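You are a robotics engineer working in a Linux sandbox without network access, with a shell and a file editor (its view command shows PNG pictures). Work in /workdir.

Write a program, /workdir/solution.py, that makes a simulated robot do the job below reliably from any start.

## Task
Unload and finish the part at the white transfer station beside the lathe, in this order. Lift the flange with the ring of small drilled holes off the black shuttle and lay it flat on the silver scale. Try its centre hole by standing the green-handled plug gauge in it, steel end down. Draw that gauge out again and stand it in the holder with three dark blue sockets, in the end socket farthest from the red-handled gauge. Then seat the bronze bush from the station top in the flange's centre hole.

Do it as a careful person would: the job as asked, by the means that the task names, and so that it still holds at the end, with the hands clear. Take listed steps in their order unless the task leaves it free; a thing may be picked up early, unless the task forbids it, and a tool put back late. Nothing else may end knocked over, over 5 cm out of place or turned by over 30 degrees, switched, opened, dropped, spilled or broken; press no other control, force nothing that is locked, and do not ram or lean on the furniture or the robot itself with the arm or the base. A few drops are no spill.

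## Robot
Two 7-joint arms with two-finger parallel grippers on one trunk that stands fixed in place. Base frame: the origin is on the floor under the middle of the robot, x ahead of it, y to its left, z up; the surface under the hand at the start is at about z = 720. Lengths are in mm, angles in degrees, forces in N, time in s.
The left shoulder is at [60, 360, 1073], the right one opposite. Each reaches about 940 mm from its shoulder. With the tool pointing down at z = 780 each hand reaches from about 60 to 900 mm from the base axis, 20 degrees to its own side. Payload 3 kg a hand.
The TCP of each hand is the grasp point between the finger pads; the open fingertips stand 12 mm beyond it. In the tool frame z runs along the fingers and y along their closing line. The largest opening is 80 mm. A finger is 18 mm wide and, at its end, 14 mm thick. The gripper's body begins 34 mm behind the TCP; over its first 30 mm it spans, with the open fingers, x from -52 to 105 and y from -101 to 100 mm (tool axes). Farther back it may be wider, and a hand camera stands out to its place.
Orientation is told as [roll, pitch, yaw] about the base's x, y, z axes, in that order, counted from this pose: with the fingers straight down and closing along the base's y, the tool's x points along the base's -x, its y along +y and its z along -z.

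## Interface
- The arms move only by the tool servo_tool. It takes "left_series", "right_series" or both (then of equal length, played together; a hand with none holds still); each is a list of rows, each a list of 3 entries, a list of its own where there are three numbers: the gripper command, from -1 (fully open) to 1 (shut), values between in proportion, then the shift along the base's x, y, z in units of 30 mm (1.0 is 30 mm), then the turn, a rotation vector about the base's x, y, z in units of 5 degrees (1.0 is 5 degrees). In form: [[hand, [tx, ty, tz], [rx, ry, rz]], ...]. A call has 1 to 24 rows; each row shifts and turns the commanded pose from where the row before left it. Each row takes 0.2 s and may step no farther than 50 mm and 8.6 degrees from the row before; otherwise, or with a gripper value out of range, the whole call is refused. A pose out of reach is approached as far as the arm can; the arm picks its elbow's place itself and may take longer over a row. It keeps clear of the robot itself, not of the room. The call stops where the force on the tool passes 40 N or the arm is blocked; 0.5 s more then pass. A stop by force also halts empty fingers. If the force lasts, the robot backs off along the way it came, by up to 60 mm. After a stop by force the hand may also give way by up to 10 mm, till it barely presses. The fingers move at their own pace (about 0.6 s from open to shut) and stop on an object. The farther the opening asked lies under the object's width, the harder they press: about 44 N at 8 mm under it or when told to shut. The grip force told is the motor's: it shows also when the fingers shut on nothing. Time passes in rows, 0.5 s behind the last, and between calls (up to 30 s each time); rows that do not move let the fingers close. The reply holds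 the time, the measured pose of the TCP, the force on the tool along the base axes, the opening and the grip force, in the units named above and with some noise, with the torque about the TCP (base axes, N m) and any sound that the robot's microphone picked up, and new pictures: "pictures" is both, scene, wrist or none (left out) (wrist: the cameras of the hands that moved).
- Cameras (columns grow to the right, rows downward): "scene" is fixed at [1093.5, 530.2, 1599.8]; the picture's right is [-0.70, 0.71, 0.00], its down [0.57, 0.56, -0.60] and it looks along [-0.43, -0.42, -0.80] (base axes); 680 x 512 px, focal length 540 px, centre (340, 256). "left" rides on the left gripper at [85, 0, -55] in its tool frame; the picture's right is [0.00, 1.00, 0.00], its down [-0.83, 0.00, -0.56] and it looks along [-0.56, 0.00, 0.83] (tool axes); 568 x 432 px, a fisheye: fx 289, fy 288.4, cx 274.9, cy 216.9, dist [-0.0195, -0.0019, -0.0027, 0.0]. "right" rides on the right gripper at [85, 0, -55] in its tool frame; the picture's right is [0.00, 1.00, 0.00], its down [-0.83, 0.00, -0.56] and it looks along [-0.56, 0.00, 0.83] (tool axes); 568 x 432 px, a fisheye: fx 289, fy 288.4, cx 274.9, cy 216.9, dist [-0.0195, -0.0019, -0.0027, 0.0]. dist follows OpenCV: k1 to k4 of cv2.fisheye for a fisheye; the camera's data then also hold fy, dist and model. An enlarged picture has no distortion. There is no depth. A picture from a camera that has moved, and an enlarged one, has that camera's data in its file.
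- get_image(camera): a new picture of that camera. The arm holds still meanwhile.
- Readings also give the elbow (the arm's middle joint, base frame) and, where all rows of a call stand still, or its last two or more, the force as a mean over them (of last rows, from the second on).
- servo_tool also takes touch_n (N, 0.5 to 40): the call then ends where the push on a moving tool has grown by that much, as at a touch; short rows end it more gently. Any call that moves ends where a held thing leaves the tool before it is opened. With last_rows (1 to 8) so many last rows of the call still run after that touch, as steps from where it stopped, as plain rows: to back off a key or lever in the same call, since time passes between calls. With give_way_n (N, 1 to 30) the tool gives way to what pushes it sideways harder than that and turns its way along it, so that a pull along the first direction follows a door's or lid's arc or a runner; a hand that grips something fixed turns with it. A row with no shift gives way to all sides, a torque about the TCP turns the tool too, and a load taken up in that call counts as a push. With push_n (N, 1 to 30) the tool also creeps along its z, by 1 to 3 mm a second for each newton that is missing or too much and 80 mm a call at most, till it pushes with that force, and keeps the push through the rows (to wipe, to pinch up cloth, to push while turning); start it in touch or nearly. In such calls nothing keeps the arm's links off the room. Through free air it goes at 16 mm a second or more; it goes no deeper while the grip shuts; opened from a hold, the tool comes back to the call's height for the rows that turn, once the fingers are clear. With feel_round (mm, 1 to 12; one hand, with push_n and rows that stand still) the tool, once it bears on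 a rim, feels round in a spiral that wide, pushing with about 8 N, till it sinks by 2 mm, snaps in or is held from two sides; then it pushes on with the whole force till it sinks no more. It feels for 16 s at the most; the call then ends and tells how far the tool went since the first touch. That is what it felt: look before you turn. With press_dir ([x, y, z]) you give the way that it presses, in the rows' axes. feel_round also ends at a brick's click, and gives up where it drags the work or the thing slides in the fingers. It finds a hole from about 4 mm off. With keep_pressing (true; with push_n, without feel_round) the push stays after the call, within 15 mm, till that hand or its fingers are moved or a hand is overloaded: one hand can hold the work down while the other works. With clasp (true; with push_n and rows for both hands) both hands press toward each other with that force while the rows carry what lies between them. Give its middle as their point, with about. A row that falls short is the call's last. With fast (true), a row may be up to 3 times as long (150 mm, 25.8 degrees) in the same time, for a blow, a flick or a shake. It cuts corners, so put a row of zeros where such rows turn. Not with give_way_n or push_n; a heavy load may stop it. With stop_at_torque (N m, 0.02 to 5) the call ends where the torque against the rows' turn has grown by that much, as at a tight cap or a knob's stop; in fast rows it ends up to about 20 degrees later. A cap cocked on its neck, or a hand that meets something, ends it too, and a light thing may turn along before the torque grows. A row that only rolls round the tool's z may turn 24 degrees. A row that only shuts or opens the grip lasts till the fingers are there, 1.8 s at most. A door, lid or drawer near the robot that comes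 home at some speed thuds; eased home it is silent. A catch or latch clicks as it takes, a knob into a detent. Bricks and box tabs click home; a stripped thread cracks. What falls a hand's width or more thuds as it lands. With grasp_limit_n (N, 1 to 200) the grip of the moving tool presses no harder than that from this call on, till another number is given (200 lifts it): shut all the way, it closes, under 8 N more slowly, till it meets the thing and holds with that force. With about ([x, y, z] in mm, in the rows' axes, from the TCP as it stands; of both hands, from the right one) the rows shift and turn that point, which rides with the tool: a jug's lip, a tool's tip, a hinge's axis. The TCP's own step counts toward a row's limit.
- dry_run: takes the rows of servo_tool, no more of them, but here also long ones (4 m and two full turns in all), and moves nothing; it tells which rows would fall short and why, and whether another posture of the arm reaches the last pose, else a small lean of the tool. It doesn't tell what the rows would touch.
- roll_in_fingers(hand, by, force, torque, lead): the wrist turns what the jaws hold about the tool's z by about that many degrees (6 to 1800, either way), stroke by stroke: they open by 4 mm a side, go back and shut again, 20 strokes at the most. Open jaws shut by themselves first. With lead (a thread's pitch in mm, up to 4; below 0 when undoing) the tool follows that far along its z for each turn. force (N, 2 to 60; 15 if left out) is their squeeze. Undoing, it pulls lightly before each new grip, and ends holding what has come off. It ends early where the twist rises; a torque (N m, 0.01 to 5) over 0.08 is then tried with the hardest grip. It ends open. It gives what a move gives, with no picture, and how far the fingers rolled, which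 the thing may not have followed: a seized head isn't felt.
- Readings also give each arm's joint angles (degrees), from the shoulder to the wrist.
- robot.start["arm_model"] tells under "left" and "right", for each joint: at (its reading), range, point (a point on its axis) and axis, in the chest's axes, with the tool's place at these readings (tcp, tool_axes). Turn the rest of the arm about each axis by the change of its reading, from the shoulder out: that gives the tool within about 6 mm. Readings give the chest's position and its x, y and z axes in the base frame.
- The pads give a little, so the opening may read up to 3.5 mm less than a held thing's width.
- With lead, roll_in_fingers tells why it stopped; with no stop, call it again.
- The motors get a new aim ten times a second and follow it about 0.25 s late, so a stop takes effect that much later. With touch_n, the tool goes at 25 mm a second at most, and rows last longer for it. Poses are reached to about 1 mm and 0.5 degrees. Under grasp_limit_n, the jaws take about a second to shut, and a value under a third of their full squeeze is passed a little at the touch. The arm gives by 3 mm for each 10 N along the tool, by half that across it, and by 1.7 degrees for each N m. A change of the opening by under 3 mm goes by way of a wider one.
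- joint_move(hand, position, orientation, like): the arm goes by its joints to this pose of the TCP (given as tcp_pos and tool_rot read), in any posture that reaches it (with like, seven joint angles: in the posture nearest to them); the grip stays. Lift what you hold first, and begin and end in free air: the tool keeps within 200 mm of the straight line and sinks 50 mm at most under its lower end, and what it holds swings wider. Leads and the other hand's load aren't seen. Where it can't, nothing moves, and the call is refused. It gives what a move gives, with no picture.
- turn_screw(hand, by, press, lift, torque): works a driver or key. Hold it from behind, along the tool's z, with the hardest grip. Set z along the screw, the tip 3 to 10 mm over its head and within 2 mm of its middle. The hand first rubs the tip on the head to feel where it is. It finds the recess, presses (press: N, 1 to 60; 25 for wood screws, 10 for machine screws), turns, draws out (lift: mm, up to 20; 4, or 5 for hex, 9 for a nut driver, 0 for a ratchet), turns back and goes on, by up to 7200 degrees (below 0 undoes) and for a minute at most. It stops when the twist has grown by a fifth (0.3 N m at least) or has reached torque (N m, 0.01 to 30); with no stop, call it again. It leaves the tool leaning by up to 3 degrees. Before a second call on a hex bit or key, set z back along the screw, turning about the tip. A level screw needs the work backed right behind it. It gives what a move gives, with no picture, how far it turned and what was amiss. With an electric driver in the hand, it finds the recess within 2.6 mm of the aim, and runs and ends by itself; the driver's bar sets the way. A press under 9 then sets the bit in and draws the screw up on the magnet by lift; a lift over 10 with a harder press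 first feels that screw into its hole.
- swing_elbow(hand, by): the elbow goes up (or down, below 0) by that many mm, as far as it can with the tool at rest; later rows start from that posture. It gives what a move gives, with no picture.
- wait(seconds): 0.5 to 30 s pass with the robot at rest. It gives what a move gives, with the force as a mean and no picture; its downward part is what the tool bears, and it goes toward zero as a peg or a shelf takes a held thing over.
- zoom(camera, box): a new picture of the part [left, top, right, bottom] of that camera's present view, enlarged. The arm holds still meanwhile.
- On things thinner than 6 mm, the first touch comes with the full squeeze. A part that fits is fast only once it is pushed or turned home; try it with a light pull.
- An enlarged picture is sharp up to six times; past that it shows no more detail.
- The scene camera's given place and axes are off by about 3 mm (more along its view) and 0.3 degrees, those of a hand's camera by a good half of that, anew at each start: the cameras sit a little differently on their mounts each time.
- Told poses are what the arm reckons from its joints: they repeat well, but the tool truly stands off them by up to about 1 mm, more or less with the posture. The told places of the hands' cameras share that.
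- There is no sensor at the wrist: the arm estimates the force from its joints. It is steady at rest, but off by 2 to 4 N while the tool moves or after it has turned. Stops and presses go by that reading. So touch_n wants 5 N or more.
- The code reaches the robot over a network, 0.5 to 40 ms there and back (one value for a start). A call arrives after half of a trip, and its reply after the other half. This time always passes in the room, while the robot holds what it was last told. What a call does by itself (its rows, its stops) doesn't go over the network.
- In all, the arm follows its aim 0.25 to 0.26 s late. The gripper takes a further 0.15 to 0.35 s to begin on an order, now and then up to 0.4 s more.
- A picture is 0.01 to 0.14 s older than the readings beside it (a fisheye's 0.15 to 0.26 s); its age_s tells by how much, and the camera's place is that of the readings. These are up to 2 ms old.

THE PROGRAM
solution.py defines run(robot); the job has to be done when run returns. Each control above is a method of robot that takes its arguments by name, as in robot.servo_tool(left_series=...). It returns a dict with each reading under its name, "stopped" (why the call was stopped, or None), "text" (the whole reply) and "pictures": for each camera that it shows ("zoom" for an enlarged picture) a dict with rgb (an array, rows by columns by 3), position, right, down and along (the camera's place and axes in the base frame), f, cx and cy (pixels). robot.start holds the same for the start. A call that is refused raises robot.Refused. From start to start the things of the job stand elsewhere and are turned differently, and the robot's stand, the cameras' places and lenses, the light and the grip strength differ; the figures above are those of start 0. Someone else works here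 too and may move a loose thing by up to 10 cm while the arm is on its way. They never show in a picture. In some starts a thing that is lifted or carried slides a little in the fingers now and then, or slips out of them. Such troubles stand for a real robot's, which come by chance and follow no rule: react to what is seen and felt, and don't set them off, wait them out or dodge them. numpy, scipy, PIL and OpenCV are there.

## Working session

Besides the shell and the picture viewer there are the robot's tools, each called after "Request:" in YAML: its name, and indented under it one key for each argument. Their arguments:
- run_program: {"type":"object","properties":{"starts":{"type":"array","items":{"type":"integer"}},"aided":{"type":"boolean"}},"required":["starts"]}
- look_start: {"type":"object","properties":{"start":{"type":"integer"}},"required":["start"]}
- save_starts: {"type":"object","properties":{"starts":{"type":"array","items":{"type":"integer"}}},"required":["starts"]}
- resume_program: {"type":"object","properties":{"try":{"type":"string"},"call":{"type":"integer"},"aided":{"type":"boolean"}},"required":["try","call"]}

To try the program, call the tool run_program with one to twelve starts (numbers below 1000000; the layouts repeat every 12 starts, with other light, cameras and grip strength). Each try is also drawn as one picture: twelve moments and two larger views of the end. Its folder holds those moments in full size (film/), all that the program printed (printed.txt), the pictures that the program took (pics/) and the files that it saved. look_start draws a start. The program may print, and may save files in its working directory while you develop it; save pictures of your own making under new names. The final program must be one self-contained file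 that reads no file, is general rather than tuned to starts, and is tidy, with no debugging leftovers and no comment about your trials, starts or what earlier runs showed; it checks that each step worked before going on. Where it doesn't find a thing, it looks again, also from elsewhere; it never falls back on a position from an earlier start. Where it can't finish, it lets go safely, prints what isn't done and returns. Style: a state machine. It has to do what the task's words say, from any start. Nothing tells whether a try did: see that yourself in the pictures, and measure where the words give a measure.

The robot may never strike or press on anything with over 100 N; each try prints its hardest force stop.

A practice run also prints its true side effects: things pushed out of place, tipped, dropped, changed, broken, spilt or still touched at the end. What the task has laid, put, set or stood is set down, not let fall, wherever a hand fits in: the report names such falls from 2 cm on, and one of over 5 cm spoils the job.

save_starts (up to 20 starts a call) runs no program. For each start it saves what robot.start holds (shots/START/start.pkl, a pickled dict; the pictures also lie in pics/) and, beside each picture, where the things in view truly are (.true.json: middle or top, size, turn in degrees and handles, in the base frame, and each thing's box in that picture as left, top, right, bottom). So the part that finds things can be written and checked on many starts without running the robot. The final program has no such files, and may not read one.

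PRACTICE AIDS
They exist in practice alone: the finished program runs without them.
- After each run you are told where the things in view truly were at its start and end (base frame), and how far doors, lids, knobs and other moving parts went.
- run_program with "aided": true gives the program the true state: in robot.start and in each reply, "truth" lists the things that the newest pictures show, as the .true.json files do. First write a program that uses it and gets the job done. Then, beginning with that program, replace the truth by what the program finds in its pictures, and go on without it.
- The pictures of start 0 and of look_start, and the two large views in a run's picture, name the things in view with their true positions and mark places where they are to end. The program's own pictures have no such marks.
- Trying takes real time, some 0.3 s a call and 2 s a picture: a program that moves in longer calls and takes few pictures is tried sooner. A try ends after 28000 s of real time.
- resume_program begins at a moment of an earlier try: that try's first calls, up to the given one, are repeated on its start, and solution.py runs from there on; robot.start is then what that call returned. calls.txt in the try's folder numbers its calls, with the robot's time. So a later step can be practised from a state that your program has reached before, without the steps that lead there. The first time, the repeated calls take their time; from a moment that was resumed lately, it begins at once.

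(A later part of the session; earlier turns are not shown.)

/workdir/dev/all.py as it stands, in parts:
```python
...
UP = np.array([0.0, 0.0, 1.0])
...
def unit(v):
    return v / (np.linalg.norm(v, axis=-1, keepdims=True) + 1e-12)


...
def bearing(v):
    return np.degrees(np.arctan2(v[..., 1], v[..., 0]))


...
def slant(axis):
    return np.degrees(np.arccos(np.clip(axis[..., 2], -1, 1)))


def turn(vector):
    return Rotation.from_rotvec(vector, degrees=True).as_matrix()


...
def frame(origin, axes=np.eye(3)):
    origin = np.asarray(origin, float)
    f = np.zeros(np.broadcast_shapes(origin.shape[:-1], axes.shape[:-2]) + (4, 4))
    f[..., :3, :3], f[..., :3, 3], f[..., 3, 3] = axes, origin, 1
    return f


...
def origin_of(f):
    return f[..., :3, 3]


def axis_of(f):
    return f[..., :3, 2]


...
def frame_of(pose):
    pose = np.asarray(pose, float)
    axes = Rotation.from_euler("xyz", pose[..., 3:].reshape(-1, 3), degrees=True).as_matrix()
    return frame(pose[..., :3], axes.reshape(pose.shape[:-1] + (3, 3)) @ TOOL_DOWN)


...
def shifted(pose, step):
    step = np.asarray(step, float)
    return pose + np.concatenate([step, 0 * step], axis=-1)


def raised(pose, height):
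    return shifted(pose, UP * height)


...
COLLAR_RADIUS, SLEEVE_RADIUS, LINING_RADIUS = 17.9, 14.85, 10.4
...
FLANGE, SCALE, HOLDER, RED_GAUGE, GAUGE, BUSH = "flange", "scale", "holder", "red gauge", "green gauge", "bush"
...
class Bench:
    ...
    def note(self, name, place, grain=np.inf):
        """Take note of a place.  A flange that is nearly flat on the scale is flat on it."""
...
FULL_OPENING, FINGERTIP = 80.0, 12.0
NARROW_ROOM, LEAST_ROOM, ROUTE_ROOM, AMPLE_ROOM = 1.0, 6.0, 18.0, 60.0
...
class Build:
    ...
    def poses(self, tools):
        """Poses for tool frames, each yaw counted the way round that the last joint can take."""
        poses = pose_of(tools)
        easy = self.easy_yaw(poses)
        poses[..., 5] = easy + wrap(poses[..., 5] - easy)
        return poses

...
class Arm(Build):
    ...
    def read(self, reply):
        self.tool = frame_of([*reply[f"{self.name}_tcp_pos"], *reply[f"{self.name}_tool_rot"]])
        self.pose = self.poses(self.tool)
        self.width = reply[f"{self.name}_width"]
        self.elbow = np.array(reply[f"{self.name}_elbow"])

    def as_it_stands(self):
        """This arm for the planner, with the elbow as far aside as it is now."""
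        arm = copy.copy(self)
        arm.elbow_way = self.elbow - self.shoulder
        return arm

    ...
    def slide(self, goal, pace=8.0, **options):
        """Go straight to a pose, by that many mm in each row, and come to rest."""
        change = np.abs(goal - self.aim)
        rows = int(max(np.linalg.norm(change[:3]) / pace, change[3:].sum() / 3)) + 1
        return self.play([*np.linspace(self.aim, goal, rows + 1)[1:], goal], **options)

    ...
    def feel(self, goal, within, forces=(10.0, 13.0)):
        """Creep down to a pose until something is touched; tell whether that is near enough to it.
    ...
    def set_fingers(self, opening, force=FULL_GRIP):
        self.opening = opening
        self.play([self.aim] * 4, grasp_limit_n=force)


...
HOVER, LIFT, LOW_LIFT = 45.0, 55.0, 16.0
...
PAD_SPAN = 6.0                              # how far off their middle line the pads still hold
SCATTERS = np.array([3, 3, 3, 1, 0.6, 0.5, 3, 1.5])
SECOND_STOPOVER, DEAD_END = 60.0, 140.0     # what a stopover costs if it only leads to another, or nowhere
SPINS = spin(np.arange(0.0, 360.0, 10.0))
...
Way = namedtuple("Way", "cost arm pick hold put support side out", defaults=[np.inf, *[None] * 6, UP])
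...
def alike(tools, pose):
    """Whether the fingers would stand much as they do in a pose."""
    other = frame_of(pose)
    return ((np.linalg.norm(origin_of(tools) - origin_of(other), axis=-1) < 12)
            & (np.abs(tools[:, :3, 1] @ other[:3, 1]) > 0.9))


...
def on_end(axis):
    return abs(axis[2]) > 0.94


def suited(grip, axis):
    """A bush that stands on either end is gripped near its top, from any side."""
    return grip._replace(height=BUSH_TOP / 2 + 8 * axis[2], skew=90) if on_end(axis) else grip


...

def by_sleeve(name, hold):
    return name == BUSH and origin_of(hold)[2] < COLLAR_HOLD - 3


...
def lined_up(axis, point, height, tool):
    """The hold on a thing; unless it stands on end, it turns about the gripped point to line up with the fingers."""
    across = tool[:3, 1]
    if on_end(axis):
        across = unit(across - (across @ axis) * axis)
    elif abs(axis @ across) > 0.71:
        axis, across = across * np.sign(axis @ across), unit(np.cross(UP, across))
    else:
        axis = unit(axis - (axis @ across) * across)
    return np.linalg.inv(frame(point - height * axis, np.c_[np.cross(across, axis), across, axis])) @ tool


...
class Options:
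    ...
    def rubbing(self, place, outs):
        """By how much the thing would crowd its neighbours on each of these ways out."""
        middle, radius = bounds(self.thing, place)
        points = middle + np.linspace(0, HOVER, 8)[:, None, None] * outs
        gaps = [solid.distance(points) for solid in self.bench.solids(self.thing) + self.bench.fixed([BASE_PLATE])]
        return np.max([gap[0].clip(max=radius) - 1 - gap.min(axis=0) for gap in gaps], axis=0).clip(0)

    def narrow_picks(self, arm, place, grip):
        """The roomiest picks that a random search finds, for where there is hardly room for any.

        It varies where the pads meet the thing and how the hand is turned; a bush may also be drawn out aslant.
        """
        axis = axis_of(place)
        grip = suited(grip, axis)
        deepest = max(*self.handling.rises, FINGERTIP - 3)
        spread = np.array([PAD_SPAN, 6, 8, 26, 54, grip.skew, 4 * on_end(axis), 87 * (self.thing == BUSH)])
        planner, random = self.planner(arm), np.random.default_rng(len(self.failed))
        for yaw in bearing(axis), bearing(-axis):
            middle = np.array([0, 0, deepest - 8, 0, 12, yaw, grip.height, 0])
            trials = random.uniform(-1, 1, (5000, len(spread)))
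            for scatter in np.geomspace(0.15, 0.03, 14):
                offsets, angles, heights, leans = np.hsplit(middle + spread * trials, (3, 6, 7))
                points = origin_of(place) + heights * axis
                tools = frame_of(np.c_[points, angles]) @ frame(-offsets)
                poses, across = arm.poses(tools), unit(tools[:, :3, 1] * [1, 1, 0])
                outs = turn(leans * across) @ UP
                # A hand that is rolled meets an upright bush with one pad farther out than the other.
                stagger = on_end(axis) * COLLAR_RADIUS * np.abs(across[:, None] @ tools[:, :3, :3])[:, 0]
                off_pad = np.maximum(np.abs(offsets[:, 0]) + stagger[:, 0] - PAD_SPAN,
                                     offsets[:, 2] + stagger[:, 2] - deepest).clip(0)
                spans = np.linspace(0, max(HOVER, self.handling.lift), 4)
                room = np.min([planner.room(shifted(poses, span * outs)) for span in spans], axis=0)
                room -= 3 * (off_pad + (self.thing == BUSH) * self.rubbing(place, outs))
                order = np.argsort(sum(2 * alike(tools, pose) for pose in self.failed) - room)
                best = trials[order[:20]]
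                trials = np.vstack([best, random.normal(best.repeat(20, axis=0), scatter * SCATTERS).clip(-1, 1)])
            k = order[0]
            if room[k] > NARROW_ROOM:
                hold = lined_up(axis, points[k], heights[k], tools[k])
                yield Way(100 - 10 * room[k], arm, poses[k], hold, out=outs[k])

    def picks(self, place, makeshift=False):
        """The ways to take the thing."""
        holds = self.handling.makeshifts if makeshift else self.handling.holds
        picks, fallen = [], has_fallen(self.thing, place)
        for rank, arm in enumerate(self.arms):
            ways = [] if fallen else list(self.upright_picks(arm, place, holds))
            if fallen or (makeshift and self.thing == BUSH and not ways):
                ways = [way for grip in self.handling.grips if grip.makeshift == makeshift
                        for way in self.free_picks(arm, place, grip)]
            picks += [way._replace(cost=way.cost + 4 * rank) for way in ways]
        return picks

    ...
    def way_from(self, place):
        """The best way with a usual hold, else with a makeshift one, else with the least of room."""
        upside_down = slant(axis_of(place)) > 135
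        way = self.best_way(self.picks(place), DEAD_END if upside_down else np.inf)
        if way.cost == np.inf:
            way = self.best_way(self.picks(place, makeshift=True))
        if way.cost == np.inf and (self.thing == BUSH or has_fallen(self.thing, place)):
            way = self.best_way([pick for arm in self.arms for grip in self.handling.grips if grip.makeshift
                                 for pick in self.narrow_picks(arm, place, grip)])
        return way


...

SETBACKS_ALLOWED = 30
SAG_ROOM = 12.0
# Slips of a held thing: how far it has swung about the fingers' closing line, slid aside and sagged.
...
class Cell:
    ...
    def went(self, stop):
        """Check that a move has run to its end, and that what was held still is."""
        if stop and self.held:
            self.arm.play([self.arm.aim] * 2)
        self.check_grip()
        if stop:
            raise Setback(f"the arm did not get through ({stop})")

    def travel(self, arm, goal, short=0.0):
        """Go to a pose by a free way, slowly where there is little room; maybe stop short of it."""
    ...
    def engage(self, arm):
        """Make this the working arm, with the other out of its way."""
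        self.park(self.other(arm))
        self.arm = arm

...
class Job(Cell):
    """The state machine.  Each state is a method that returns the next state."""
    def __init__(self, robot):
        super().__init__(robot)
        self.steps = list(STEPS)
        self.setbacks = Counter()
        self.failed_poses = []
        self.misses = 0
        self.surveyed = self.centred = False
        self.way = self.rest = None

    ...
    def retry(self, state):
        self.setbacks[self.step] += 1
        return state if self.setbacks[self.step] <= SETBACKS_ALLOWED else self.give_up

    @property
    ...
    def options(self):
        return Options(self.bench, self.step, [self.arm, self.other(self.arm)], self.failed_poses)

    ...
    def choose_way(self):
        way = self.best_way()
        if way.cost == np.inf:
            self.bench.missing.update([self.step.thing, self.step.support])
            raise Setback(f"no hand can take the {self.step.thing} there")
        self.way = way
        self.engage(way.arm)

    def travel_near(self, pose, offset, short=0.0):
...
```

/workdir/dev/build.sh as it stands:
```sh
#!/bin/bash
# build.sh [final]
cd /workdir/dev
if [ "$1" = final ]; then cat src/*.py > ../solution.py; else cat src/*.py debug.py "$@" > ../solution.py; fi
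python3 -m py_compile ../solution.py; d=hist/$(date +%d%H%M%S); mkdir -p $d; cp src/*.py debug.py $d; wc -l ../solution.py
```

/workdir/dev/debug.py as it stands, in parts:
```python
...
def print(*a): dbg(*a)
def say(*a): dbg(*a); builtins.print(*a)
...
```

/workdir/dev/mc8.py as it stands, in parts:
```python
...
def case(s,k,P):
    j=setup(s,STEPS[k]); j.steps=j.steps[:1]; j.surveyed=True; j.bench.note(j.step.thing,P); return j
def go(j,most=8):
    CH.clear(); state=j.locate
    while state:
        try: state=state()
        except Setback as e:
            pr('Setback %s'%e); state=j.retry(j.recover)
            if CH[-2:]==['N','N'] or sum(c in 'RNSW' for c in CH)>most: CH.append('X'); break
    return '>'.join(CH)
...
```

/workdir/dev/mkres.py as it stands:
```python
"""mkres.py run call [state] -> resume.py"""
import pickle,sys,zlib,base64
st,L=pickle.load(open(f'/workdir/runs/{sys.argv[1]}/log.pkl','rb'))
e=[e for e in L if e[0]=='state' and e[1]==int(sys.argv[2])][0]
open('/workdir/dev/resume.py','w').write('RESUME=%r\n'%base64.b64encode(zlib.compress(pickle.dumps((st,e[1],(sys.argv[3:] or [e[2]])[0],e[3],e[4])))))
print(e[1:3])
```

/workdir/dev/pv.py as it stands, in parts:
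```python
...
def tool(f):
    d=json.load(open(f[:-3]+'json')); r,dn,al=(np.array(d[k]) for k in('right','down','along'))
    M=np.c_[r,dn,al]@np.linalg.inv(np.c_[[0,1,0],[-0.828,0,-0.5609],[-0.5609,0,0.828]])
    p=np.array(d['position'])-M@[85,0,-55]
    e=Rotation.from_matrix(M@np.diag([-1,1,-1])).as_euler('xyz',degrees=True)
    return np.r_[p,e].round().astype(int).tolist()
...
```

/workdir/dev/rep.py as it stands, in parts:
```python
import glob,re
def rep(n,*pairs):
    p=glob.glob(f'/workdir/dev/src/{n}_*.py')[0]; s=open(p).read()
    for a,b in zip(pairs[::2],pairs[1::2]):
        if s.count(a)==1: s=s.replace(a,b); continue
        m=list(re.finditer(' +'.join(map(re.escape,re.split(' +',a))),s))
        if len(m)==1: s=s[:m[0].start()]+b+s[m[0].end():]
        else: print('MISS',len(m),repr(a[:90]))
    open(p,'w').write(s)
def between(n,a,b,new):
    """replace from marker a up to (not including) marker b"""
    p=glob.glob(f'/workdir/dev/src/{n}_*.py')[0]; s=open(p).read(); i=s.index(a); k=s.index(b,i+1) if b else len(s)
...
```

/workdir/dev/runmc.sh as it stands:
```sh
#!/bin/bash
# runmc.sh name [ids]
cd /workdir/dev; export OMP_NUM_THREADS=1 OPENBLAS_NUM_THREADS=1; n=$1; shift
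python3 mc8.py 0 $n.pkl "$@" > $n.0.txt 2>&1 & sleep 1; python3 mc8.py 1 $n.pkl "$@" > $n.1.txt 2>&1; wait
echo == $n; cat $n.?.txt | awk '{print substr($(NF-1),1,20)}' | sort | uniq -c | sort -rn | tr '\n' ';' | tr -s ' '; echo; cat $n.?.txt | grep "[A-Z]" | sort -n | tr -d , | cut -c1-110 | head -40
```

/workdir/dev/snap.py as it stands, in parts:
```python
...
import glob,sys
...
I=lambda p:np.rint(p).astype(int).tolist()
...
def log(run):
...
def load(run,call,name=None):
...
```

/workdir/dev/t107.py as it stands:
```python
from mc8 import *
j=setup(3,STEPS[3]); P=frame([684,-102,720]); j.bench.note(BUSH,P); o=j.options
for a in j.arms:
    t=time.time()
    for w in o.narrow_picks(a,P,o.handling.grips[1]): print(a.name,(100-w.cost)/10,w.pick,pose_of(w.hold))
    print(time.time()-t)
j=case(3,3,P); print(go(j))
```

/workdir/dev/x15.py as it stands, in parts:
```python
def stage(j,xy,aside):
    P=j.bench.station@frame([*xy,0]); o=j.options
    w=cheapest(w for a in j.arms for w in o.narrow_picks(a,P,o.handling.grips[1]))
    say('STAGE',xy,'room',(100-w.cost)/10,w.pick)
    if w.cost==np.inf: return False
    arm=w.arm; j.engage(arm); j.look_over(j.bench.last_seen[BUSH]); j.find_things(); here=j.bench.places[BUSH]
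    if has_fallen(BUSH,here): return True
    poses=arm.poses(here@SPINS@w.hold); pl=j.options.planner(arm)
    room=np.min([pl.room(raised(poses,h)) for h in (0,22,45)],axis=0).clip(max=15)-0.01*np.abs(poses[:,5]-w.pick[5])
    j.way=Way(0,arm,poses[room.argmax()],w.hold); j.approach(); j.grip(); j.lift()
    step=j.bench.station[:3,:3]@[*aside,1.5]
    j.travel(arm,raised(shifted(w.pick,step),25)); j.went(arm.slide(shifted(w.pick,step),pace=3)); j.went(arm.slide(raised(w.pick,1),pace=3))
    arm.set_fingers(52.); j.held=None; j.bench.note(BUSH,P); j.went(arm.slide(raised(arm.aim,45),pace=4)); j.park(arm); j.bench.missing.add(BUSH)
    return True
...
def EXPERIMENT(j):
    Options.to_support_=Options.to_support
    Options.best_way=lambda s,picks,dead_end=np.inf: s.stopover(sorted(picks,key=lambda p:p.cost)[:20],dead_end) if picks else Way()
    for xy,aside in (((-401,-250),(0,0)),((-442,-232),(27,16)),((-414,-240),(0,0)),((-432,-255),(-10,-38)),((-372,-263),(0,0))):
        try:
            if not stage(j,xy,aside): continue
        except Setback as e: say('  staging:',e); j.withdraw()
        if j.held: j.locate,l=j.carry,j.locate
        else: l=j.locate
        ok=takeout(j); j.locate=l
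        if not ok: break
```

```bash
cd /workdir/dev; cut -c1-190 ../runs/069_start183/dbg.txt | sed -n 14,45p
```

```text
    way cost inf of 0 (0.0s)
    way right hold [-6.  26.2 55.2] pick [685, -114, 746, 0, 55, -62] put [695, 24, 746, 0, 55, 130] None 0 cost 107 of 2 (0.3s)
== #20 t=872 cpu=24 approach [bush -> flange] right at [683.8 -98.3 975.1  -0.1   0.2 137.2] w 80.0
    route right [729, -155, 933, -1, 19, -14] [724, -147, 887, 0, 34, -33] [726, -146, 864, 0, 41, -40] [706, -154, 749, 0, 55, -62] room 9 (0.5s)
    inspect #26 bush [ 685.3 -102.8  734. ] tilt 0.0 err [ 1.3 -0.8  0. ] true tilt 0 [0.93]
== #26 t=895 cpu=25 grip [bush -> flange] right at [ 705.  -152.9  749.1   -0.4   55.2  -62.4] w 52.1
      #30 right touch_n=10.0 [ 684.5 -115.4  746.7    0.3   55.4  -62.1] F [-1.3  0.3  0.6] w 52.1  
      TRUTH moved bronze bush [684.0, -102.0, 734.0] -> [678.0, -105.0, 734.0] tilt 0
      #31 right grasp_limit_n=8.0 [ 684.  -115.6  746.8    0.4   55.4  -62. ] F [-1.   0.  -0.1] w 35.6  
== #31 t=904 cpu=25 lift [bush -> flange] right at [ 684.  -115.6  746.8    0.4   55.4  -62. ] w 35.6
    hold #37 [10.8 -6.  26.2  0.2 55.2  0.2] bush [ 704.4 -142.3  736.7] tilt 0.2 err [ 6.4  1.7 -0.3] true tilt 0 [0.16, 0.16, 0.33, 0.21]
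== #37 t=908 cpu=32 carry [bush -> flange] right at [ 704.1 -154.7  748.9    0.3   55.4  -62. ] w 35.6
    way right hold [-6.  26.2 55.2] pick [706, -155, 749, 0, 55, -62] put [695, 24, 746, 0, 55, 130] None 0 cost 65 of 1 (0.3s)
    route right [560, -258, 802, 7, 68, -80] [481, -291, 878, 6, 60, -1] [467, -278, 924, 4, 57, 60] [521, -186, 935, -9, 66, 97] [575, -48, 819, -1, 48, 83] [695, 24, 762, 0, 55, 130] room 
    hold #48 [10.8 -6.  26.2  0.2 55.2  0.2] bush [564.2 -64.  811.2] tilt 6.0 err [-5.8  2.   0.2] true tilt 6 [0.18, 0.19, 0.18, 0.2]
    review #44: red gauge [ 562.5 -166.9  785.5] tilt 0.0 err [0.5 1.1 0.5] true tilt 0 g0.8
    way right hold [-6.  26.2 55.2] pick [573, -54, 824, -1, 49, 84] put [695, 24, 746, 0, 55, 130] None 0 cost 62 of 1 (0.4s)
    route right [695, 24, 762, 0, 55, 130] room 14 (0.0s)
== #49 t=950 cpu=44 align [bush -> flange] right at [693.6  24.1 762.6   0.5  55.1 130.3] w 35.6
    hold #54 [10.8 -6.  26.2  0.2 55.2  0.2] bush [695.8  11.9 750.4] tilt 0.2 err [-5.2 -2.1  0.4] true tilt 0 [0.17, 0.16, 0.24, 0.2]
== #56 t=960 cpu=51 lower [bush -> flange] right at [694.9  24.1 752.1   0.5  55.1 130.3] w 35.6
      #57 right touch_n=10 [694.4  24.7 738.    0.3  55.2 130.2] F [2.1 1.3 1.3] w 29.4 stopped in row 7 (right hand): the held thing left the tool; the commanded pose is now the measured on
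== #57 t=962 cpu=51 release [bush -> flange] right at [694.4  24.7 738.    0.3  55.2 130.2] w 29.4
    review #60: bush [704.1  13.6 734. ] tilt 0.0 err [0.1 0.6 0. ] true tilt 0 g0.6
== #60 t=966 cpu=51 locate [bush -> flange] right at [694.2  24.5 782.5   0.3  55.3 130.2] w 52.4
    way left hold [ 0. 17. 20.] pick [704, 14, 737, 0, 20, 55] put [862, 106, 756, 0, 20, -200] flange 1 cost 35 of 12 (0.2s)
    route right [694, 25, 1083, 0, 55, 130] [549, -538, 1083, 0, 0, 0] room 24 (0.0s)
    route left [704, 14, 975, 0, 0, 0] room 47 (0.0s)
    way left hold [ 0. 17. 20.] pick [704, 14, 737, 0, 20, 55] put [862, 105, 756, 0, 20, -200] flange 1 cost 32 of 12 (0.1s)
== #74 t=989 cpu=52 approach [bush -> flange] left at [704.3  12.9 975.    0.2  -0.2   0. ] w 80.0
    route left [704, 14, 975, 0, 20, 55] [704, 14, 782, 0, 20, 55] room 18 (0.0s)
    inspect #79 bush [704.2  13.7 734. ] tilt 0.0 err [0.2 0.7 0. ] true tilt 0 [0.97]
```

```bash
cd /workdir/dev; cat > p1.py <<'EOF'
from rep import *
rep(70,'''    """The hold on a thing; unless it stands on end, it turns about the gripped point to line up with the fingers."""
    across = tool[:3, 1]
''','''    """The hold on a thing: the fingers centre the gripped point, and line the thing up unless it stands on end."""
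    across = tool[:3, 1]
    point = point + across * (across @ (origin_of(tool) - point))
''')
EOF
python3 p1.py; sed -n 390,392p ../runs/069_start183/calls.txt; python3 mkres.py 069_start183 60
python3 - <<'EOF'
s=open('x15.py').read()
s=s.replace("step=j.bench.station[:3,:3]@[*aside,1.5]","step=45*w.out; mid=arm.poses(P@w.hold)")
s=s.replace("j.travel(arm,raised(shifted(w.pick,step),25)); j.went(arm.slide(shifted(w.pick,step),pace=3)); j.went(arm.slide(raised(w.pick,1),pace=3))","j.travel(arm,raised(shifted(w.pick,step),6)); j.went(arm.slide(shifted(mid,step),pace=3)); arm.feel(raised(mid,1),3)")
s=s.replace("arm.set_fingers(52.); j.held=None; j.bench.note(BUSH,P); j.went(arm.slide(raised(arm.aim,45),pace=4))","arm.set_fingers(42.); j.held=None; j.bench.note(BUSH,P); j.went(arm.slide(shifted(arm.aim,step),pace=4))")
s=s.replace("say('STAGE',xy,'room',(100-w.cost)/10,w.pick)","say('STAGE',xy,'room',(100-w.cost)/10,w.pick,slant(w.out))")
s=s.replace("(((-401,-250),(0,0)),((-442,-232),(27,16)),((-414,-240),(0,0)),((-432,-255),(-10,-38)),((-372,-263),(0,0)))","[(p,0) for p in ((-401,-250),(-432,-257),(-390,-240),(-372,-263),(-414,-236))]")
open('x15.py','w').write(s)
EOF
bash build.sh resume.py x15.py
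```

```text
390 966.4 s servo_tool
391 966.4 s get_image
392 968.8 s servo_tool
(60, 'locate')
2378 ../solution.py
```

Request:
resume_program:
  try: "069_start183"
  call: 391
  aided: true

```text
start 183: the program ran to its end; ended at 1342 s after 194 calls; force stops 2, the hardest at 48 N; side effects: none; picture: runs/070_start183/film.png
truly, at the start (base frame, mm): drilled flange middle [771.0, 346.0, 798.0], turned -45.0 degrees; parts scale middle [875.0, 97.0, 729.0], turned 8.0 degrees; green plug gauge middle [356.0, 23.0, 777.0], turned 120.0 degrees; drilled flange bore top [774.0, 343.0, 783.0], turned 11.0 degrees; left gauge socket top [480.0, -86.0, 728.0], turned -45.0 degrees; bronze bush middle [733.0, -176.0, 734.0], turned -73.0 degrees; red plug gauge middle [562.0, -168.0, 785.0], turned -46.0 degrees; gauge holder middle [521.0, -127.0, 736.0], turned -45.0 degrees; shuttle middle [770.0, 347.0, 757.0], slid to 0.0 (shut 0.0, open 340.0); parts scale tare button middle [942.0, 19.0, 739.0], slid to -0.0 (shut 0.0, open 2.0)
truly, at the end (base frame, mm): drilled flange middle [863.0, 104.0, 754.0], turned 74.0 degrees; parts scale middle [875.0, 97.0, 729.0], turned 8.0 degrees; green plug gauge middle [481.0, -85.0, 785.0], turned 25.0 degrees; drilled flange bore top [863.0, 104.0, 738.0], turned 129.0 degrees; left gauge socket top [480.0, -86.0, 728.0], turned -45.0 degrees; bronze bush middle [698.0, 11.0, 734.0], turned 71.0 degrees; red plug gauge middle [562.0, -168.0, 785.0], turned -46.0 degrees; gauge holder middle [521.0, -127.0, 736.0], turned -45.0 degrees; parts scale tare button middle [942.0, 19.0, 739.0], slid to -0.0 (shut 0.0, open 2.0); shuttle middle [770.0, 347.0, 757.0], slid to 0.0 (shut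 0.0, open 340.0); socket middle [310.0, 56.0, 734.0], turned -45.0 degrees
truly, parts that move: shuttle slides from 0 (shut) to 340 (open) mm: 0 at the start, 0 to 0 on the way, 0 at the end; parts scale tare button slides from 0 (shut) to 2 (open) mm: -0 at the start, -0 to -0 on the way, -0 at the end; shuttle valve turns from -40 (shut) to 40 (open) degrees: -40 at the start, -40 to -40 on the way, -40 at the end; station air cock turns from 0 (shut) to 90 (open) degrees: 90 at the start, 90 to 90 on the way, 90 at the end
STAGE (-401, -250) room 4.596926971715254 [ 675.9 -116.3  738.7    0.7   48.7  -52.7] 86.999999999913
  staging: the arm did not get through (it fell short)
  OUT after 0 setbacks release
STAGE (-432, -257) room 3.618046699398409 [ 649.8 -148.5  751.3   -0.5   62.3  -43.3] 81.96199335153447
  staging: the arm did not get through (it fell short)
  OUT after 0 setbacks release
STAGE (-390, -240) room 15.10142237377967 [662.9 -90.3 748.8   5.8  29.8 136.1] 86.54512672122539
  staging: the arm did not get through (stopped in row 22 (right hand): the force on the tool passed its limit at 46 N (the readings are from after the stop); the commanded pose is now the measured one)
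  OUT after 0 setbacks release
STAGE (-372, -263) room 4.151470398753637 [ 693.7 -113.3  746.2    0.    55.3  -67.4] 72.25798151639758
  staging: there is too little room at the bush
  OUT after 0 setbacks release
STAGE (-414, -236) room 8.93888675065812 [ 639.1 -108.2  747.3   16.9   50.   134.3] 77.54485488588682
  staging: the arm did not get through (stopped in row 18 (right hand): the force on the tool passed its limit at 48 N (the readings are from after the stop); the commanded pose is now the measured one)
  OUT after 0 setbacks release
cpu 79 {} []
```

```bash
cd /workdir/dev; grep -E "STAGE|OUT|Setback|staging|TRUTH|leant|hold #|grasp_limit|touch_n|FAILED" ../runs/070_start183/dbg.txt | cut -c1-150 | head -90
```

```text
STAGE (-401, -250) room 4.596926971715254 [ 675.9 -116.3  738.7    0.7   48.7  -52.7] 86.999999999913
      #71 right touch_n=10.0 [697.4  19.8 738.8   0.3  48.7 135.7] F [-0.7 -0.5 -0.4] w 52.4  
      #72 right grasp_limit_n=8.0 [696.9  19.6 737.9   0.3  48.7 135.6] F [-0.7 -0.9 -1.6] w 29.4  
    hold #76 [12.3  0.1 16.5  0.3 52.3  0.3] bush [705.6  11.7 750.9] tilt 3.6 err [ 0.6  0.7 -0.1] true tilt 4 [0.9, 1.0]
  staging: the arm did not get through (it fell short)
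    hold #87 [12.4  0.3 16.5  0.3 52.3  0.3] bush [ 668.8 -136.9  955.7] tilt 14.1 err [ 0.8  0.1 -0.3] true tilt 14 [0.99, 0.99]
    hold #93 [12.4  0.3 16.5  0.3 52.3  0.3] bush [699.5  10.  752.4] tilt 11.1 err [ 0.5 -0.  -0.6] true tilt 11 [1.0, 1.0]
      #95 right touch_n=10 [691.7  19.3 735.6  -0.2  41.3 129.9] F [-1.  -1.5  3. ] w 29.4  
  OUT after 0 setbacks release
STAGE (-432, -257) room 3.618046699398409 [ 649.8 -148.5  751.3   -0.5   62.3  -43.3] 81.96199335153447
      #110 right touch_n=10.0 [695.7  14.8 752.1  -0.8  62.4 124.5] F [0.3 0.2 1.6] w 51.5  
      #111 right grasp_limit_n=8.0 [695.8  15.  751.9  -0.9  62.4 124.5] F [0.2 0.3 0.8] w 35.6  
    hold #115 [ 6.9  0.7 31.3 -0.5 62.3 -0.4] bush [699.8   9.8 750.4] tilt 0.2 err [0.8 0.8 0.4] true tilt 0 [1.0, 0.98]
  staging: the arm did not get through (it fell short)
    hold #128 [ 6.4  0.4 31.3 -0.5 62.3 -0.4] bush [ 652.7 -128.9  949.4] tilt 12.5 err [0.7 0.1 0.4] true tilt 12 [0.99, 0.96]
    hold #133 [ 6.9  0.5 31.3 -0.5 62.3 -0.4] bush [699.4   9.6 752. ] tilt 10.9 err [ 0.4  0.6 -0. ] true tilt 11 [0.99, 0.98]
      #136 right touch_n=10 [697.1  13.1 750.   -0.5  51.4 129.6] F [0.7 2.1 4.2] w 35.6  
  OUT after 0 setbacks release
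STAGE (-390, -240) room 15.10142237377967 [662.9 -90.3 748.8   5.8  29.8 136.1] 86.54512672122539
      #152 right touch_n=10.0 [693.5   9.6 749.1   5.6  29.7 168. ] F [0.  1.2 1.7] w 51.8  
      #153 right grasp_limit_n=8.0 [693.5   9.6 749.2   5.6  29.7 168. ] F [-0.2  1.1  1.8] w 35.6  
    hold #157 [ 7.4 -0.2 29.   5.8 29.8  2.9] bush [700.6   6.9 749.9] tilt 0.3 err [-0.4 -0.1 -0.1] true tilt 0 [0.97, 0.96]
  staging: the arm did not get through (stopped in row 22 (right hand): the force on the tool passed its limit at 46 N (the readings are from after th
    hold #166 [ 7.4  0.2 29.   5.8 29.8  2.9] bush [635.2 -38.7 742.2] tilt 0.7 err [0.2 0.3 0.2] true tilt 1 [0.92, 0.9]
    hold #170 [ 7.9  0.3 29.   5.8 29.8  2.9] bush [656.9  10.8 750. ] tilt 0.7 err [ 0.9  0.8 -0. ] true tilt 0 [0.94, 0.92]
      #174 right touch_n=10 [657.2  16.4 744.1   5.7  29.7 102.9] F [ 1.4 -0.6  5.8] w 35.6  
  OUT after 0 setbacks release
STAGE (-372, -263) room 4.151470398753637 [ 693.7 -113.3  746.2    0.    55.3  -67.4] 72.25798151639758
  staging: there is too little room at the bush
      #195 right touch_n=10.0 [659.5   8.4 736.7   0.   -0.1 -39.9] F [-1.1  0.   0.2] w 51.5  
      #196 right grasp_limit_n=8.0 [659.5   8.4 736.8   0.   -0.1 -39.9] F [-1.5 -0.1  0. ] w 29.8  
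    hold #200 [ 0.1  0.3 16.2 -0.2 -0.2  0. ] bush [659.1   7.9 750.3] tilt 0.2 err [ 1.1 -0.1  0.3] true tilt 0 [0.81, 0.98]
    hold #208 [ 0.1  0.1 16.2 -0.2 -0.2  0. ] bush [658.9   8.9 749.8] tilt 0.3 err [ 0.9 -0.1  0.8] true tilt 0 [0.96, 0.96]
    hold #215 [ 0.1  0.2 16.2 -0.2 -0.2  0. ] bush [658.9   8.9 749.8] tilt 0.3 err [ 0.9 -0.1  0.8] true tilt 1 [0.97, 0.97]
      #218 right touch_n=10 [658.9   8.6 736.7   0.1  -0.1 -39.9] F [-1.7 -0.6  0.2] w 29.8 stopped in row 5 (right hand): the force on the tool chang
  OUT after 0 setbacks release
STAGE (-414, -236) room 8.93888675065812 [ 639.1 -108.2  747.3   16.9   50.   134.3] 77.54485488588682
      #231 right touch_n=10.0 [655.7  14.5 746.2  16.7  50.1 133. ] F [-0.1  0.2 -1. ] w 51.8  
      #232 right grasp_limit_n=8.0 [655.5  14.9 746.   16.6  50.1 132.9] F [ 1.1 -0.1 -1.5] w 35.3  
    hold #236 [ 6.4  0.2 26.4 16.9 50.  13.1] bush [658.9   9.3 749.8] tilt 0.2 err [-0.1  0.3 -0.2] true tilt 0 [0.92, 0.92]
  staging: the arm did not get through (stopped in row 18 (right hand): the force on the tool passed its limit at 48 N (the readings are from after th
    hold #244 [ 6.3  0.7 26.4 16.9 50.  13.1] bush [624.5 -56.1 745.6] tilt 0.9 err [ 0.5 -0.1 -0.4] true tilt 1 [0.96, 0.94]
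    hold #248 [ 6.5  0.5 26.4 16.9 50.  13.1] bush [696.2  11.7 749.5] tilt 0.6 err [ 0.2  0.7 -0.5] true tilt 1 [0.96, 0.94]
      #251 right touch_n=10 [693.9  17.7 745.2  16.4  50.1 142.3] F [ 0.6 -0.4 -0.8] w 35.3 stopped in row 6 (right hand): the force on the tool chang
  OUT after 0 setbacks release
```

```bash
cd /workdir/dev; grep -B3 "staging: the arm" ../runs/070_start183/dbg.txt | grep -v "hold #" | cut -c1-330; cat > t118.py <<'EOF'
from snap import *
st,L=log('070_start183')
for e in L:
    if e[0]=='call' and (77<=e[1]<=83 or 158<=e[1]<=162 or 237<=e[1]<=240):
        r=e[4]; print(e[1],e[2],len(e[3].get('right_series',[])),I(r['right_tcp_pos']+r['right_tool_rot']),I(r['right_joint angles']),I(r['right_contact_force']),(r['stopped'] or '')[:40],[l[:200] for l in r['text'].split('\n') if 'short' in l or 'reach' in l or 'lean' in l]) if 'right_tcp_pos' in r else 0
EOF
python3 t118.py
```

```text
== #72 t=996 cpu=9 lift [bush -> flange] right at [696.9  19.6 737.9   0.3  48.7 135.6] w 29.4
    route right [552, 19, 884, 1, 39, 54] [656, -132, 978, -4, 47, -35] [647, -233, 903, -4, 48, -21] [703, -152, 747, 1, 49, -53] room 8 (2.9s)
  staging: the arm did not get through (it fell short)
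--
== #111 t=1091 cpu=29 lift [bush -> flange] right at [695.8  15.  751.9  -0.9  62.4 124.5] w 35.6
    route right [537, 14, 896, 0, 50, 72] [512, 1, 913, 2, 53, 28] [642, -200, 983, -6, 62, -46] [682, -179, 764, 0, 62, -43] room 6 (4.7s)
  staging: the arm did not get through (it fell short)
--
    route right [630, 15, 815, 9, 23, 156] [610, -50, 774, 7, 31, 143] [632, -58, 758, 6, 30, 136] room 7 (0.2s)
      #160 right  [635.  -40.6 756.1   6.5  31.4  86.7] F [-0.5  2.2 -0.4] w 35.6 stopped in row 22 (right hand): the force on the tool passed its limit at 46 N (the readings are from after the stop); the command 
  staging: the arm did not get through (stopped in row 22 (right hand): the force on the tool passed its limit at 46 N (the readings are from after the stop); the commanded pose is now the measured one)
--
    route right [616, -71, 783, 17, 50, 134] [616, -71, 763, 17, 50, 134] room 14 (0.0s)
      #238 right  [621.3 -53.4 757.7  14.3  50.5  90.2] F [-0.7 -0.7 -2.1] w 35.3 stopped in row 18 (right hand): the force on the tool passed its limit at 48 N (the readings are from after the stop); the command 
  staging: the arm did not get through (stopped in row 18 (right hand): the force on the tool passed its limit at 48 N (the readings are from after the stop); the commanded pose is now the measured one)
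77 servo_tool 24 [580, -21, 909, 0, 42, 31] [31, 54, 3, 58, 0, 109, 3] [-1, -1, -3]  []
78 servo_tool 24 [650, -197, 930, -4, 47, -26] [10, 49, -3, 66, 24, 107, 30] [0, -3, -3]  []
79 servo_tool 24 [702, -153, 747, 1, 48, -53] [7, 66, 1, 65, 41, 80, 41] [-1, -3, -3]  []
80 servo_tool 24 [685, -155, 746, 1, 48, -25] [6, 88, 14, 24, 13, 107, 36] [1, -4, -3]  []
81 servo_tool 2 [685, -155, 746, 1, 48, -25] [6, 87, 14, 26, 13, 107, 36] [0, -2, -4]  []
82 servo_tool 23 [696, -268, 853, 3, 39, 26] [6, 62, 9, 52, -14, 105, -11] [0, -1, -2]  []
83 servo_tool 22 [666, -126, 961, -2, 38, 106] [16, 30, 18, 96, -49, 74, -52] [1, -4, -3]  []
158 servo_tool 13 [622, -12, 798, 8, 26, 151] [32, 42, 5, 100, -46, 44, -79] [1, 0, -2]  []
159 servo_tool 13 [632, -58, 757, 6, 30, 136] [33, 46, 0, 99, -47, 44, -65] [0, 0, -1]  []
160 servo_tool 24 [635, -41, 756, 6, 31, 87] [34, 60, 1, 70, -22, 76, -40] [0, 2, 0] stopped in row 22 (right hand): the forc []
161 servo_tool 2 [634, -38, 756, 6, 30, 85] [34, 60, 1, 70, -20, 76, -39] [1, 3, -2]  []
162 servo_tool 2 [636, -31, 757, 6, 30, 87] [34, 61, 2, 69, -21, 76, -40] [-1, -2, 0]  []
237 servo_tool 15 [616, -71, 763, 17, 50, 134] [44, 52, -6, 92, -50, 67, -53] [0, 2, -3]  []
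238 servo_tool 24 [621, -53, 758, 14, 50, 90] [40, 78, -5, 41, -23, 105, -43] [-1, -1, -2] stopped in row 18 (right hand): the forc ['right hand out of reach, approached as far as the arm can: row 18 (row 18: the arm is stretched; short by 3.0 mm and 3.0 degrees)']
239 servo_tool 2 [620, -53, 757, 15, 50, 90] [40, 79, -4, 39, -23, 107, -43] [-3, 2, -2]  []
240 servo_tool 2 [625, -50, 758, 16, 50, 94] [40, 80, -5, 38, -24, 106, -46] [1, -1, -4]  []
```

```bash
cd /workdir/dev; python3 - <<'EOF'
s=open('x15.py').read()
s=s.replace("mid=arm.poses(P@w.hold)","ac=frame_of(w.pick)[:3,1]; mid=shifted(w.pick,0.5*ac*(ac@(origin_of(P)+22*UP-w.pick[:3])))")
s=s.replace("(-390,-240),(-372,-263),(-414,-236)","(-414,-236),(-395,-244),(-375,-262)")
open('x15.py','w').write(s)
EOF
bash build.sh resume.py x15.py
```

```text
2378 ../solution.py
```

Request:
resume_program:
  try: "069_start183"
  call: 391
  aided: true

```text
start 183: the program ran to its end; ended at 1617 s after 304 calls; force stops 0; side effects: none; picture: runs/071_start183/film.png
truly, at the start (base frame, mm): drilled flange middle [771.0, 346.0, 798.0], turned -45.0 degrees; parts scale middle [875.0, 97.0, 729.0], turned 8.0 degrees; green plug gauge middle [356.0, 23.0, 777.0], turned 120.0 degrees; drilled flange bore top [774.0, 343.0, 783.0], turned 11.0 degrees; left gauge socket top [480.0, -86.0, 728.0], turned -45.0 degrees; bronze bush middle [733.0, -176.0, 734.0], turned -73.0 degrees; red plug gauge middle [562.0, -168.0, 785.0], turned -46.0 degrees; gauge holder middle [521.0, -127.0, 736.0], turned -45.0 degrees; shuttle middle [770.0, 347.0, 757.0], slid to 0.0 (shut 0.0, open 340.0); parts scale tare button middle [942.0, 19.0, 739.0], slid to -0.0 (shut 0.0, open 2.0)
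truly, at the end (base frame, mm): drilled flange middle [863.0, 104.0, 754.0], turned 74.0 degrees; parts scale middle [875.0, 97.0, 729.0], turned 8.0 degrees; green plug gauge middle [481.0, -85.0, 785.0], turned 25.0 degrees; drilled flange bore top [863.0, 104.0, 738.0], turned 129.0 degrees; left gauge socket top [480.0, -86.0, 728.0], turned -45.0 degrees; bronze bush middle [698.0, 12.0, 734.0], turned -58.0 degrees; red plug gauge middle [562.0, -168.0, 785.0], turned -46.0 degrees; gauge holder middle [521.0, -127.0, 736.0], turned -45.0 degrees; parts scale tare button middle [942.0, 19.0, 739.0], slid to -0.0 (shut 0.0, open 2.0); shuttle middle [770.0, 347.0, 757.0], slid to 0.0 (shut 0.0, open 340.0); socket middle [310.0, 56.0, 734.0], turned -45.0 degrees
truly, parts that move: shuttle slides from 0 (shut) to 340 (open) mm: 0 at the start, 0 to 0 on the way, 0 at the end; parts scale tare button slides from 0 (shut) to 2 (open) mm: -0 at the start, -0 to -0 on the way, -0 at the end; shuttle valve turns from -40 (shut) to 40 (open) degrees: -40 at the start, -40 to -40 on the way, -40 at the end; station air cock turns from 0 (shut) to 90 (open) degrees: 90 at the start, 90 to 90 on the way, 90 at the end
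STAGE (-401, -250) room 4.596926971715254 [ 675.9 -116.3  738.7    0.7   48.7  -52.7] 86.999999999913
  OUT after 0 setbacks release
STAGE (-432, -257) room 3.618046699398409 [ 649.8 -148.5  751.3   -0.5   62.3  -43.3] 81.96199335153447
  OUT after 0 setbacks release
STAGE (-414, -236) room 9.640944560946807 [ 638.3 -108.9  746.8   18.4   48.6  134.6] 86.77900591716013
  OUT after 0 setbacks release
STAGE (-395, -244) room 10.200810447673033 [663.5 -92.6 750.    1.8  31.1 132.5] 86.99999999991299
  OUT after 0 setbacks release
STAGE (-375, -262) room 8.154381261826206 [ 691.5 -114.7  746.6   -0.2   53.4  -64.5] 82.01182259062432
  staging: the right arm finds no free way
  OUT after 0 setbacks release
cpu 180 {} []
```

```bash
cd /workdir/dev; grep -E "STAGE|OUT|Setback|staging|TRUTH|leant|inspect|grasp_limit|FAILED|passed its" ../runs/071_start183/dbg.txt | cut -c1-130 | head -70
```

```text
STAGE (-401, -250) room 4.596926971715254 [ 675.9 -116.3  738.7    0.7   48.7  -52.7] 86.999999999913
    inspect #68 bush [704.1  13.5 734. ] tilt 0.0 err [0.1 0.5 0. ] true tilt 0 [1.0]
      #72 right grasp_limit_n=8.0 [697.   20.3 738.2   0.2  48.8 135.5] F [-0.1 -0.5  0.8] w 29.4  
    inspect #101 bush [ 665.2 -107.9  734. ] tilt 0.0 err [0.2 0.1 0. ] true tilt 0 [0.97]
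      TRUTH moved bronze bush [665.0, -108.0, 734.0] -> [669.0, -106.0, 734.0] tilt 1
      #106 right grasp_limit_n=8.0 [ 664.8 -100.1  746.6   18.2   49.7  142.2] F [0.3 0.4 1.9] w 35.3  
  OUT after 0 setbacks release
STAGE (-432, -257) room 3.618046699398409 [ 649.8 -148.5  751.3   -0.5   62.3  -43.3] 81.96199335153447
    inspect #135 bush [697.5  11.8 734. ] tilt 0.0 err [ 0.5 -0.2  0. ] true tilt 0 [1.0]
      #140 right grasp_limit_n=8.0 [693.7  18.  751.3  -0.7  62.4 119.5] F [ 0.7  0.4 -0.4] w 35.6  
    inspect #171 bush [ 653.1 -147.6  734. ] tilt 0.0 err [ 1.1 -0.6  0. ] true tilt 0 [0.98]
      TRUTH moved bronze bush [652.0, -147.0, 734.0] -> [655.0, -144.0, 734.0] tilt 0
      #175 right grasp_limit_n=8.0 [ 658.9 -148.9  756.    -0.2   61.8  -49.5] F [ 0.3 -0.6 -2.2] w 35.6  
  OUT after 0 setbacks release
STAGE (-414, -236) room 9.640944560946807 [ 638.3 -108.9  746.8   18.4   48.6  134.6] 86.77900591716013
    inspect #206 bush [698.4  11.6 734. ] tilt 0.0 err [0.4 0.6 0. ] true tilt 0 [1.0]
      #210 right grasp_limit_n=8.0 [693.9  16.8 745.9  18.2  48.6 143.8] F [-0.5  1.3  0.7] w 35.6  
    inspect #239 bush [ 644.6 -112.9  734. ] tilt 0.0 err [0.6 0.1 0. ] true tilt 0 [0.98]
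      TRUTH moved bronze bush [644.0, -113.0, 734.0] -> [640.0, -116.0, 734.0] tilt 1
      #245 right grasp_limit_n=8.0 [ 636.7 -109.9  747.8   19.9   51.   135.5] F [-1.7  1.1 -1.1] w 35.3  
  OUT after 0 setbacks release
STAGE (-395, -244) room 10.200810447673033 [663.5 -92.6 750.    1.8  31.1 132.5] 86.99999999991299
    inspect #273 bush [697.1   9.4 734. ] tilt 0.0 err [0.1 0.4 0. ] true tilt 0 [0.99]
      #279 right grasp_limit_n=8.0 [687.3  12.7 749.2   2.2  30.9 161.4] F [-0.5  2.1 -0.4] w 35.6  
    inspect #309 bush [ 668.4 -102.8  734. ] tilt 0.0 err [0.4 0.2 0. ] true tilt 0 [1.0]
      #314 right grasp_limit_n=8.0 [662.7 -94.8 745.7   0.5  31.6 130.7] F [2.6 0.6 0.6] w 35.3  
  OUT after 0 setbacks release
STAGE (-375, -262) room 8.154381261826206 [ 691.5 -114.7  746.6   -0.2   53.4  -64.5] 82.01182259062432
    inspect #338 bush [662.3   4.4 734. ] tilt 0.0 err [0.3 0.4 0. ] true tilt 0 [1.0]
      #343 right grasp_limit_n=8.0 [658.8  14.4 746.4  -0.3  53.3 109.7] F [-1.2  1.9  0.4] w 35.6  
  staging: the right arm finds no free way
  OUT after 0 setbacks release
```

```bash
cd /workdir/dev; cat > p1.py <<'EOF'
from rep import *
rep(80,'SETBACKS_ALLOWED = 30\n','SETBACKS_ALLOWED, VAIN_PLANS_ALLOWED = 30, 6\n',
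'''        self.misses = 0
        self.surveyed''','''        self.misses = self.vain_plans = 0
        self.surveyed''',
'''        return state if self.setbacks[self.step] <= SETBACKS_ALLOWED else self.give_up
''','''        hopeless = self.setbacks[self.step] > SETBACKS_ALLOWED or self.vain_plans > VAIN_PLANS_ALLOWED
        return self.give_up if hopeless else state
''','''        if way.cost == np.inf:
            self.bench.missing.update(''','''        if way.cost == np.inf:
            self.vain_plans += 1
            self.bench.missing.update(''','''        self.way = way
        self.engage(way.arm)
''','''        self.way, self.vain_plans = way, 0
        self.engage(way.arm)
''')
between(70,'    def narrow_picks(','    def picks(','''    def narrow_picks(self, arm, place, grip):
        """The roomiest picks that a random search finds, for where there is hardly room for any.

        It varies where the pads meet the thing and how the hand is turned; a bush may also be drawn out aslant.
        """
        axis, is_bush = axis_of(place), self.thing == BUSH
        grip = suited(grip, axis)
        deepest = max(*self.handling.rises, FINGERTIP - 3)
        spans = np.linspace(0, max(HOVER, self.handling.lift), 4)
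        spread = np.array([PAD_SPAN, 6, 8, 26, 54, grip.skew, 4 * on_end(axis), 87 * is_bush])
        planner, random = self.planner(arm), np.random.default_rng(len(self.failed))
        for yaw in bearing(axis), bearing(-axis):
            middle = np.array([0, 0, deepest - 8, 0, 12, yaw, grip.height, 0])
            trials = random.uniform(-1, 1, (5000, len(spread)))
            for scatter in np.outer(np.geomspace(0.15, 0.03, 14), [3, 3, 3, 1, 0.6, 0.5, 3, 1.5]):
                offsets, angles, heights, leans = np.hsplit(middle + spread * trials, (3, 6, 7))
                points = origin_of(place) + heights * axis
                tools = frame_of(np.c_[points, angles]) @ frame(-offsets)
                poses, outs = arm.poses(tools), turn(leans * level_across(tools)) @ UP
                room = np.min([planner.room(shifted(poses, span * outs)) for span in spans], axis=0)
                room -= 3 * (on_end(axis) * off_pads(tools, offsets, deepest) + is_bush * self.rubbing(place, outs))
                order = np.argsort(sum(2 * alike(tools, pose) for pose in self.failed) - room)
                best = trials[order[:20]]
                trials = np.vstack([best, random.normal(best.repeat(20, axis=0), scatter).clip(-1, 1)])
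            k = order[0]
            if room[k] > NARROW_ROOM:
                hold = lined_up(axis, points[k], heights[k], tools[k])
                yield Way(100 - 10 * min(room[k], 8), arm, poses[k], hold, out=outs[k])

''')
rep(70,'''SCATTERS = np.array([3, 3, 3, 1, 0.6, 0.5, 3, 1.5])
''','','''def by_sleeve(name, hold):''','''def level_across(tools):
    return unit(tools[:, :3, 1] * [1, 1, 0])


def off_pads(tools, offsets, deepest):
    """By how much one pad of a rolled hand would miss an upright bush that is at these offsets from the TCP."""
    stagger = COLLAR_RADIUS * np.abs(level_across(tools)[:, None] @ tools[:, :3, :3])[:, 0]
    return np.maximum(np.abs(offsets[:, 0]) + stagger[:, 0] - PAD_SPAN, offsets[:, 2] + stagger[:, 2] - deepest).clip(0)


def by_sleeve(name, hold):''')
EOF
python3 p1.py; python3 t107.py; cat src/*.py | awk 'length>120'; for n in falls falls2 moves; do cat $n.?.txt > $n.prev; done; (bash runmc.sh falls; bash runmc.sh moves; bash runmc.sh falls2) > mc_out.txt 2>&1; cat mc_out.txt
```

```text
5.014049291610718
right 4.795066371820953 [ 684. -114.  746.   -0.   56.  -64.] [11.  0. 26. -0. 56. -0.]
4.860133409500122
11>ok
Still running in the background as job /tmp/bash_jobs.1000/681b0e703d8c (pid 19348).
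```

```bash
cd /workdir/dev; cat mc_out.txt; wc -l falls.?.txt moves.?.txt falls2.?.txt | head -7; for n in falls moves falls2; do echo prev $n $(grep -c ">X" $n.prev) of $(wc -l < $n.prev); done
```

```text
== falls
 84 ok; 33 0>ok; 24 85>11>ok; 18 94>ok; 11 85>0>ok; 10 11>ok; 7 22>ok; 6 0>0>ok; 5 31>ok; 2 85>0>0>ok; 2 31>0>ok; 2 22>0>ok; 2 100>0>ok; 1 T>T>T>T>T>T>T>T>T>X; 1 T>85>11>ok; 1 T>22>ok; 1 R>T>22>ok; 1 R>R>R>R>31>ok; 1 R>85>85>11>ok; 1 R>11>ok; 1 N>N>X; 1 94>0>ok; 1 100>11>ok;
11 0 3 [-341 -300 16] 83 R>85>85>11>ok 58
28 1 3 [-351 -173 16] 83 R>11>ok 29
33 1 3 [-182 -212 16] 83 T>22>ok 10
106 5 3 [-401 -224 16] 83 R>T>22>ok 64
157 8 3 [-204 -275 16] 83 T>T>T>T>T>T>T>T>T>X 33
174 9 3 [-282 -244 25] 83 T>85>11>ok 49
177 9 3 [-321 -227 16] 83 R>R>R>R>31>ok 100
208 11 3 [-373 -252 16] 83 N>N>X 34
  108 falls.0.txt
  108 falls.1.txt
   77 moves.0.txt
   84 moves.1.txt
   34 falls2.0.txt
   34 falls2.1.txt
  445 total
prev falls 2 of 11
prev moves 2 of 168
prev falls2 2 of 68
```

```bash
cd /workdir/dev; sed -n '11,$p' mc_out.txt | cut -c1-300; wc -l falls2.?.txt; cat > t119.py <<'EOF'
from t102 import *
j=case(*pickle.load(open(sys.argv[1],'rb'))[int(sys.argv[2])])
c0=Job.check_room
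def cr(s,poses,hold=None,support=None):
    a=s.arm.as_it_stands()
    print(s.held,s.arm.name,I(poses[-1]),I(s.way.pick),'as planned',s.options.planner(s.arm,hold,support).room(poses).min(),'as stands',s.options.planner(a,hold,support).room(poses).min(),I(s.arm.elbow))
    c0(s,poses,hold,support)
Job.check_room=cr
print(go(j,2))
EOF
timeout 300 python3 t119.py falls.pkl 157 | head -4
```

```text
== moves
 100 ok; 63 0>ok; 3 11>ok; 1 R>R>R>R>N>N>X; 1 N>N>X;
86 6 3 [-359 -265 14] 0 N>N>X 31
88 6 3 [-453 -215 14] 0 R>R>R>R>N>N>X 169
  43 falls2.0.txt
  50 falls2.1.txt
  93 total
None right [630, -128, 744, -26, -18, 142] [630, -128, 744, -26, -18, 142] as planned 0.9461749338847874 as stands 0.9461749338847874 [295, -267, 1280]
bush right [613, 10, 738, 0, -24, 190] [624, -121, 773, -26, -18, 142] as planned -5.259385965131891 as stands -5.259385965131891 [331, -197, 1154]
bush right [613, 10, 738, 0, -24, 190] [625, 12, 767, 0, -24, 190] as planned -5.259385965131891 as stands -5.259385965131891 [331, -197, 1154]
bush right [613, 10, 738, 0, -24, 190] [625, 12, 767, 0, -24, 190] as planned -5.259385965131891 as stands -5.259385965131891 [331, -197, 1154]
```

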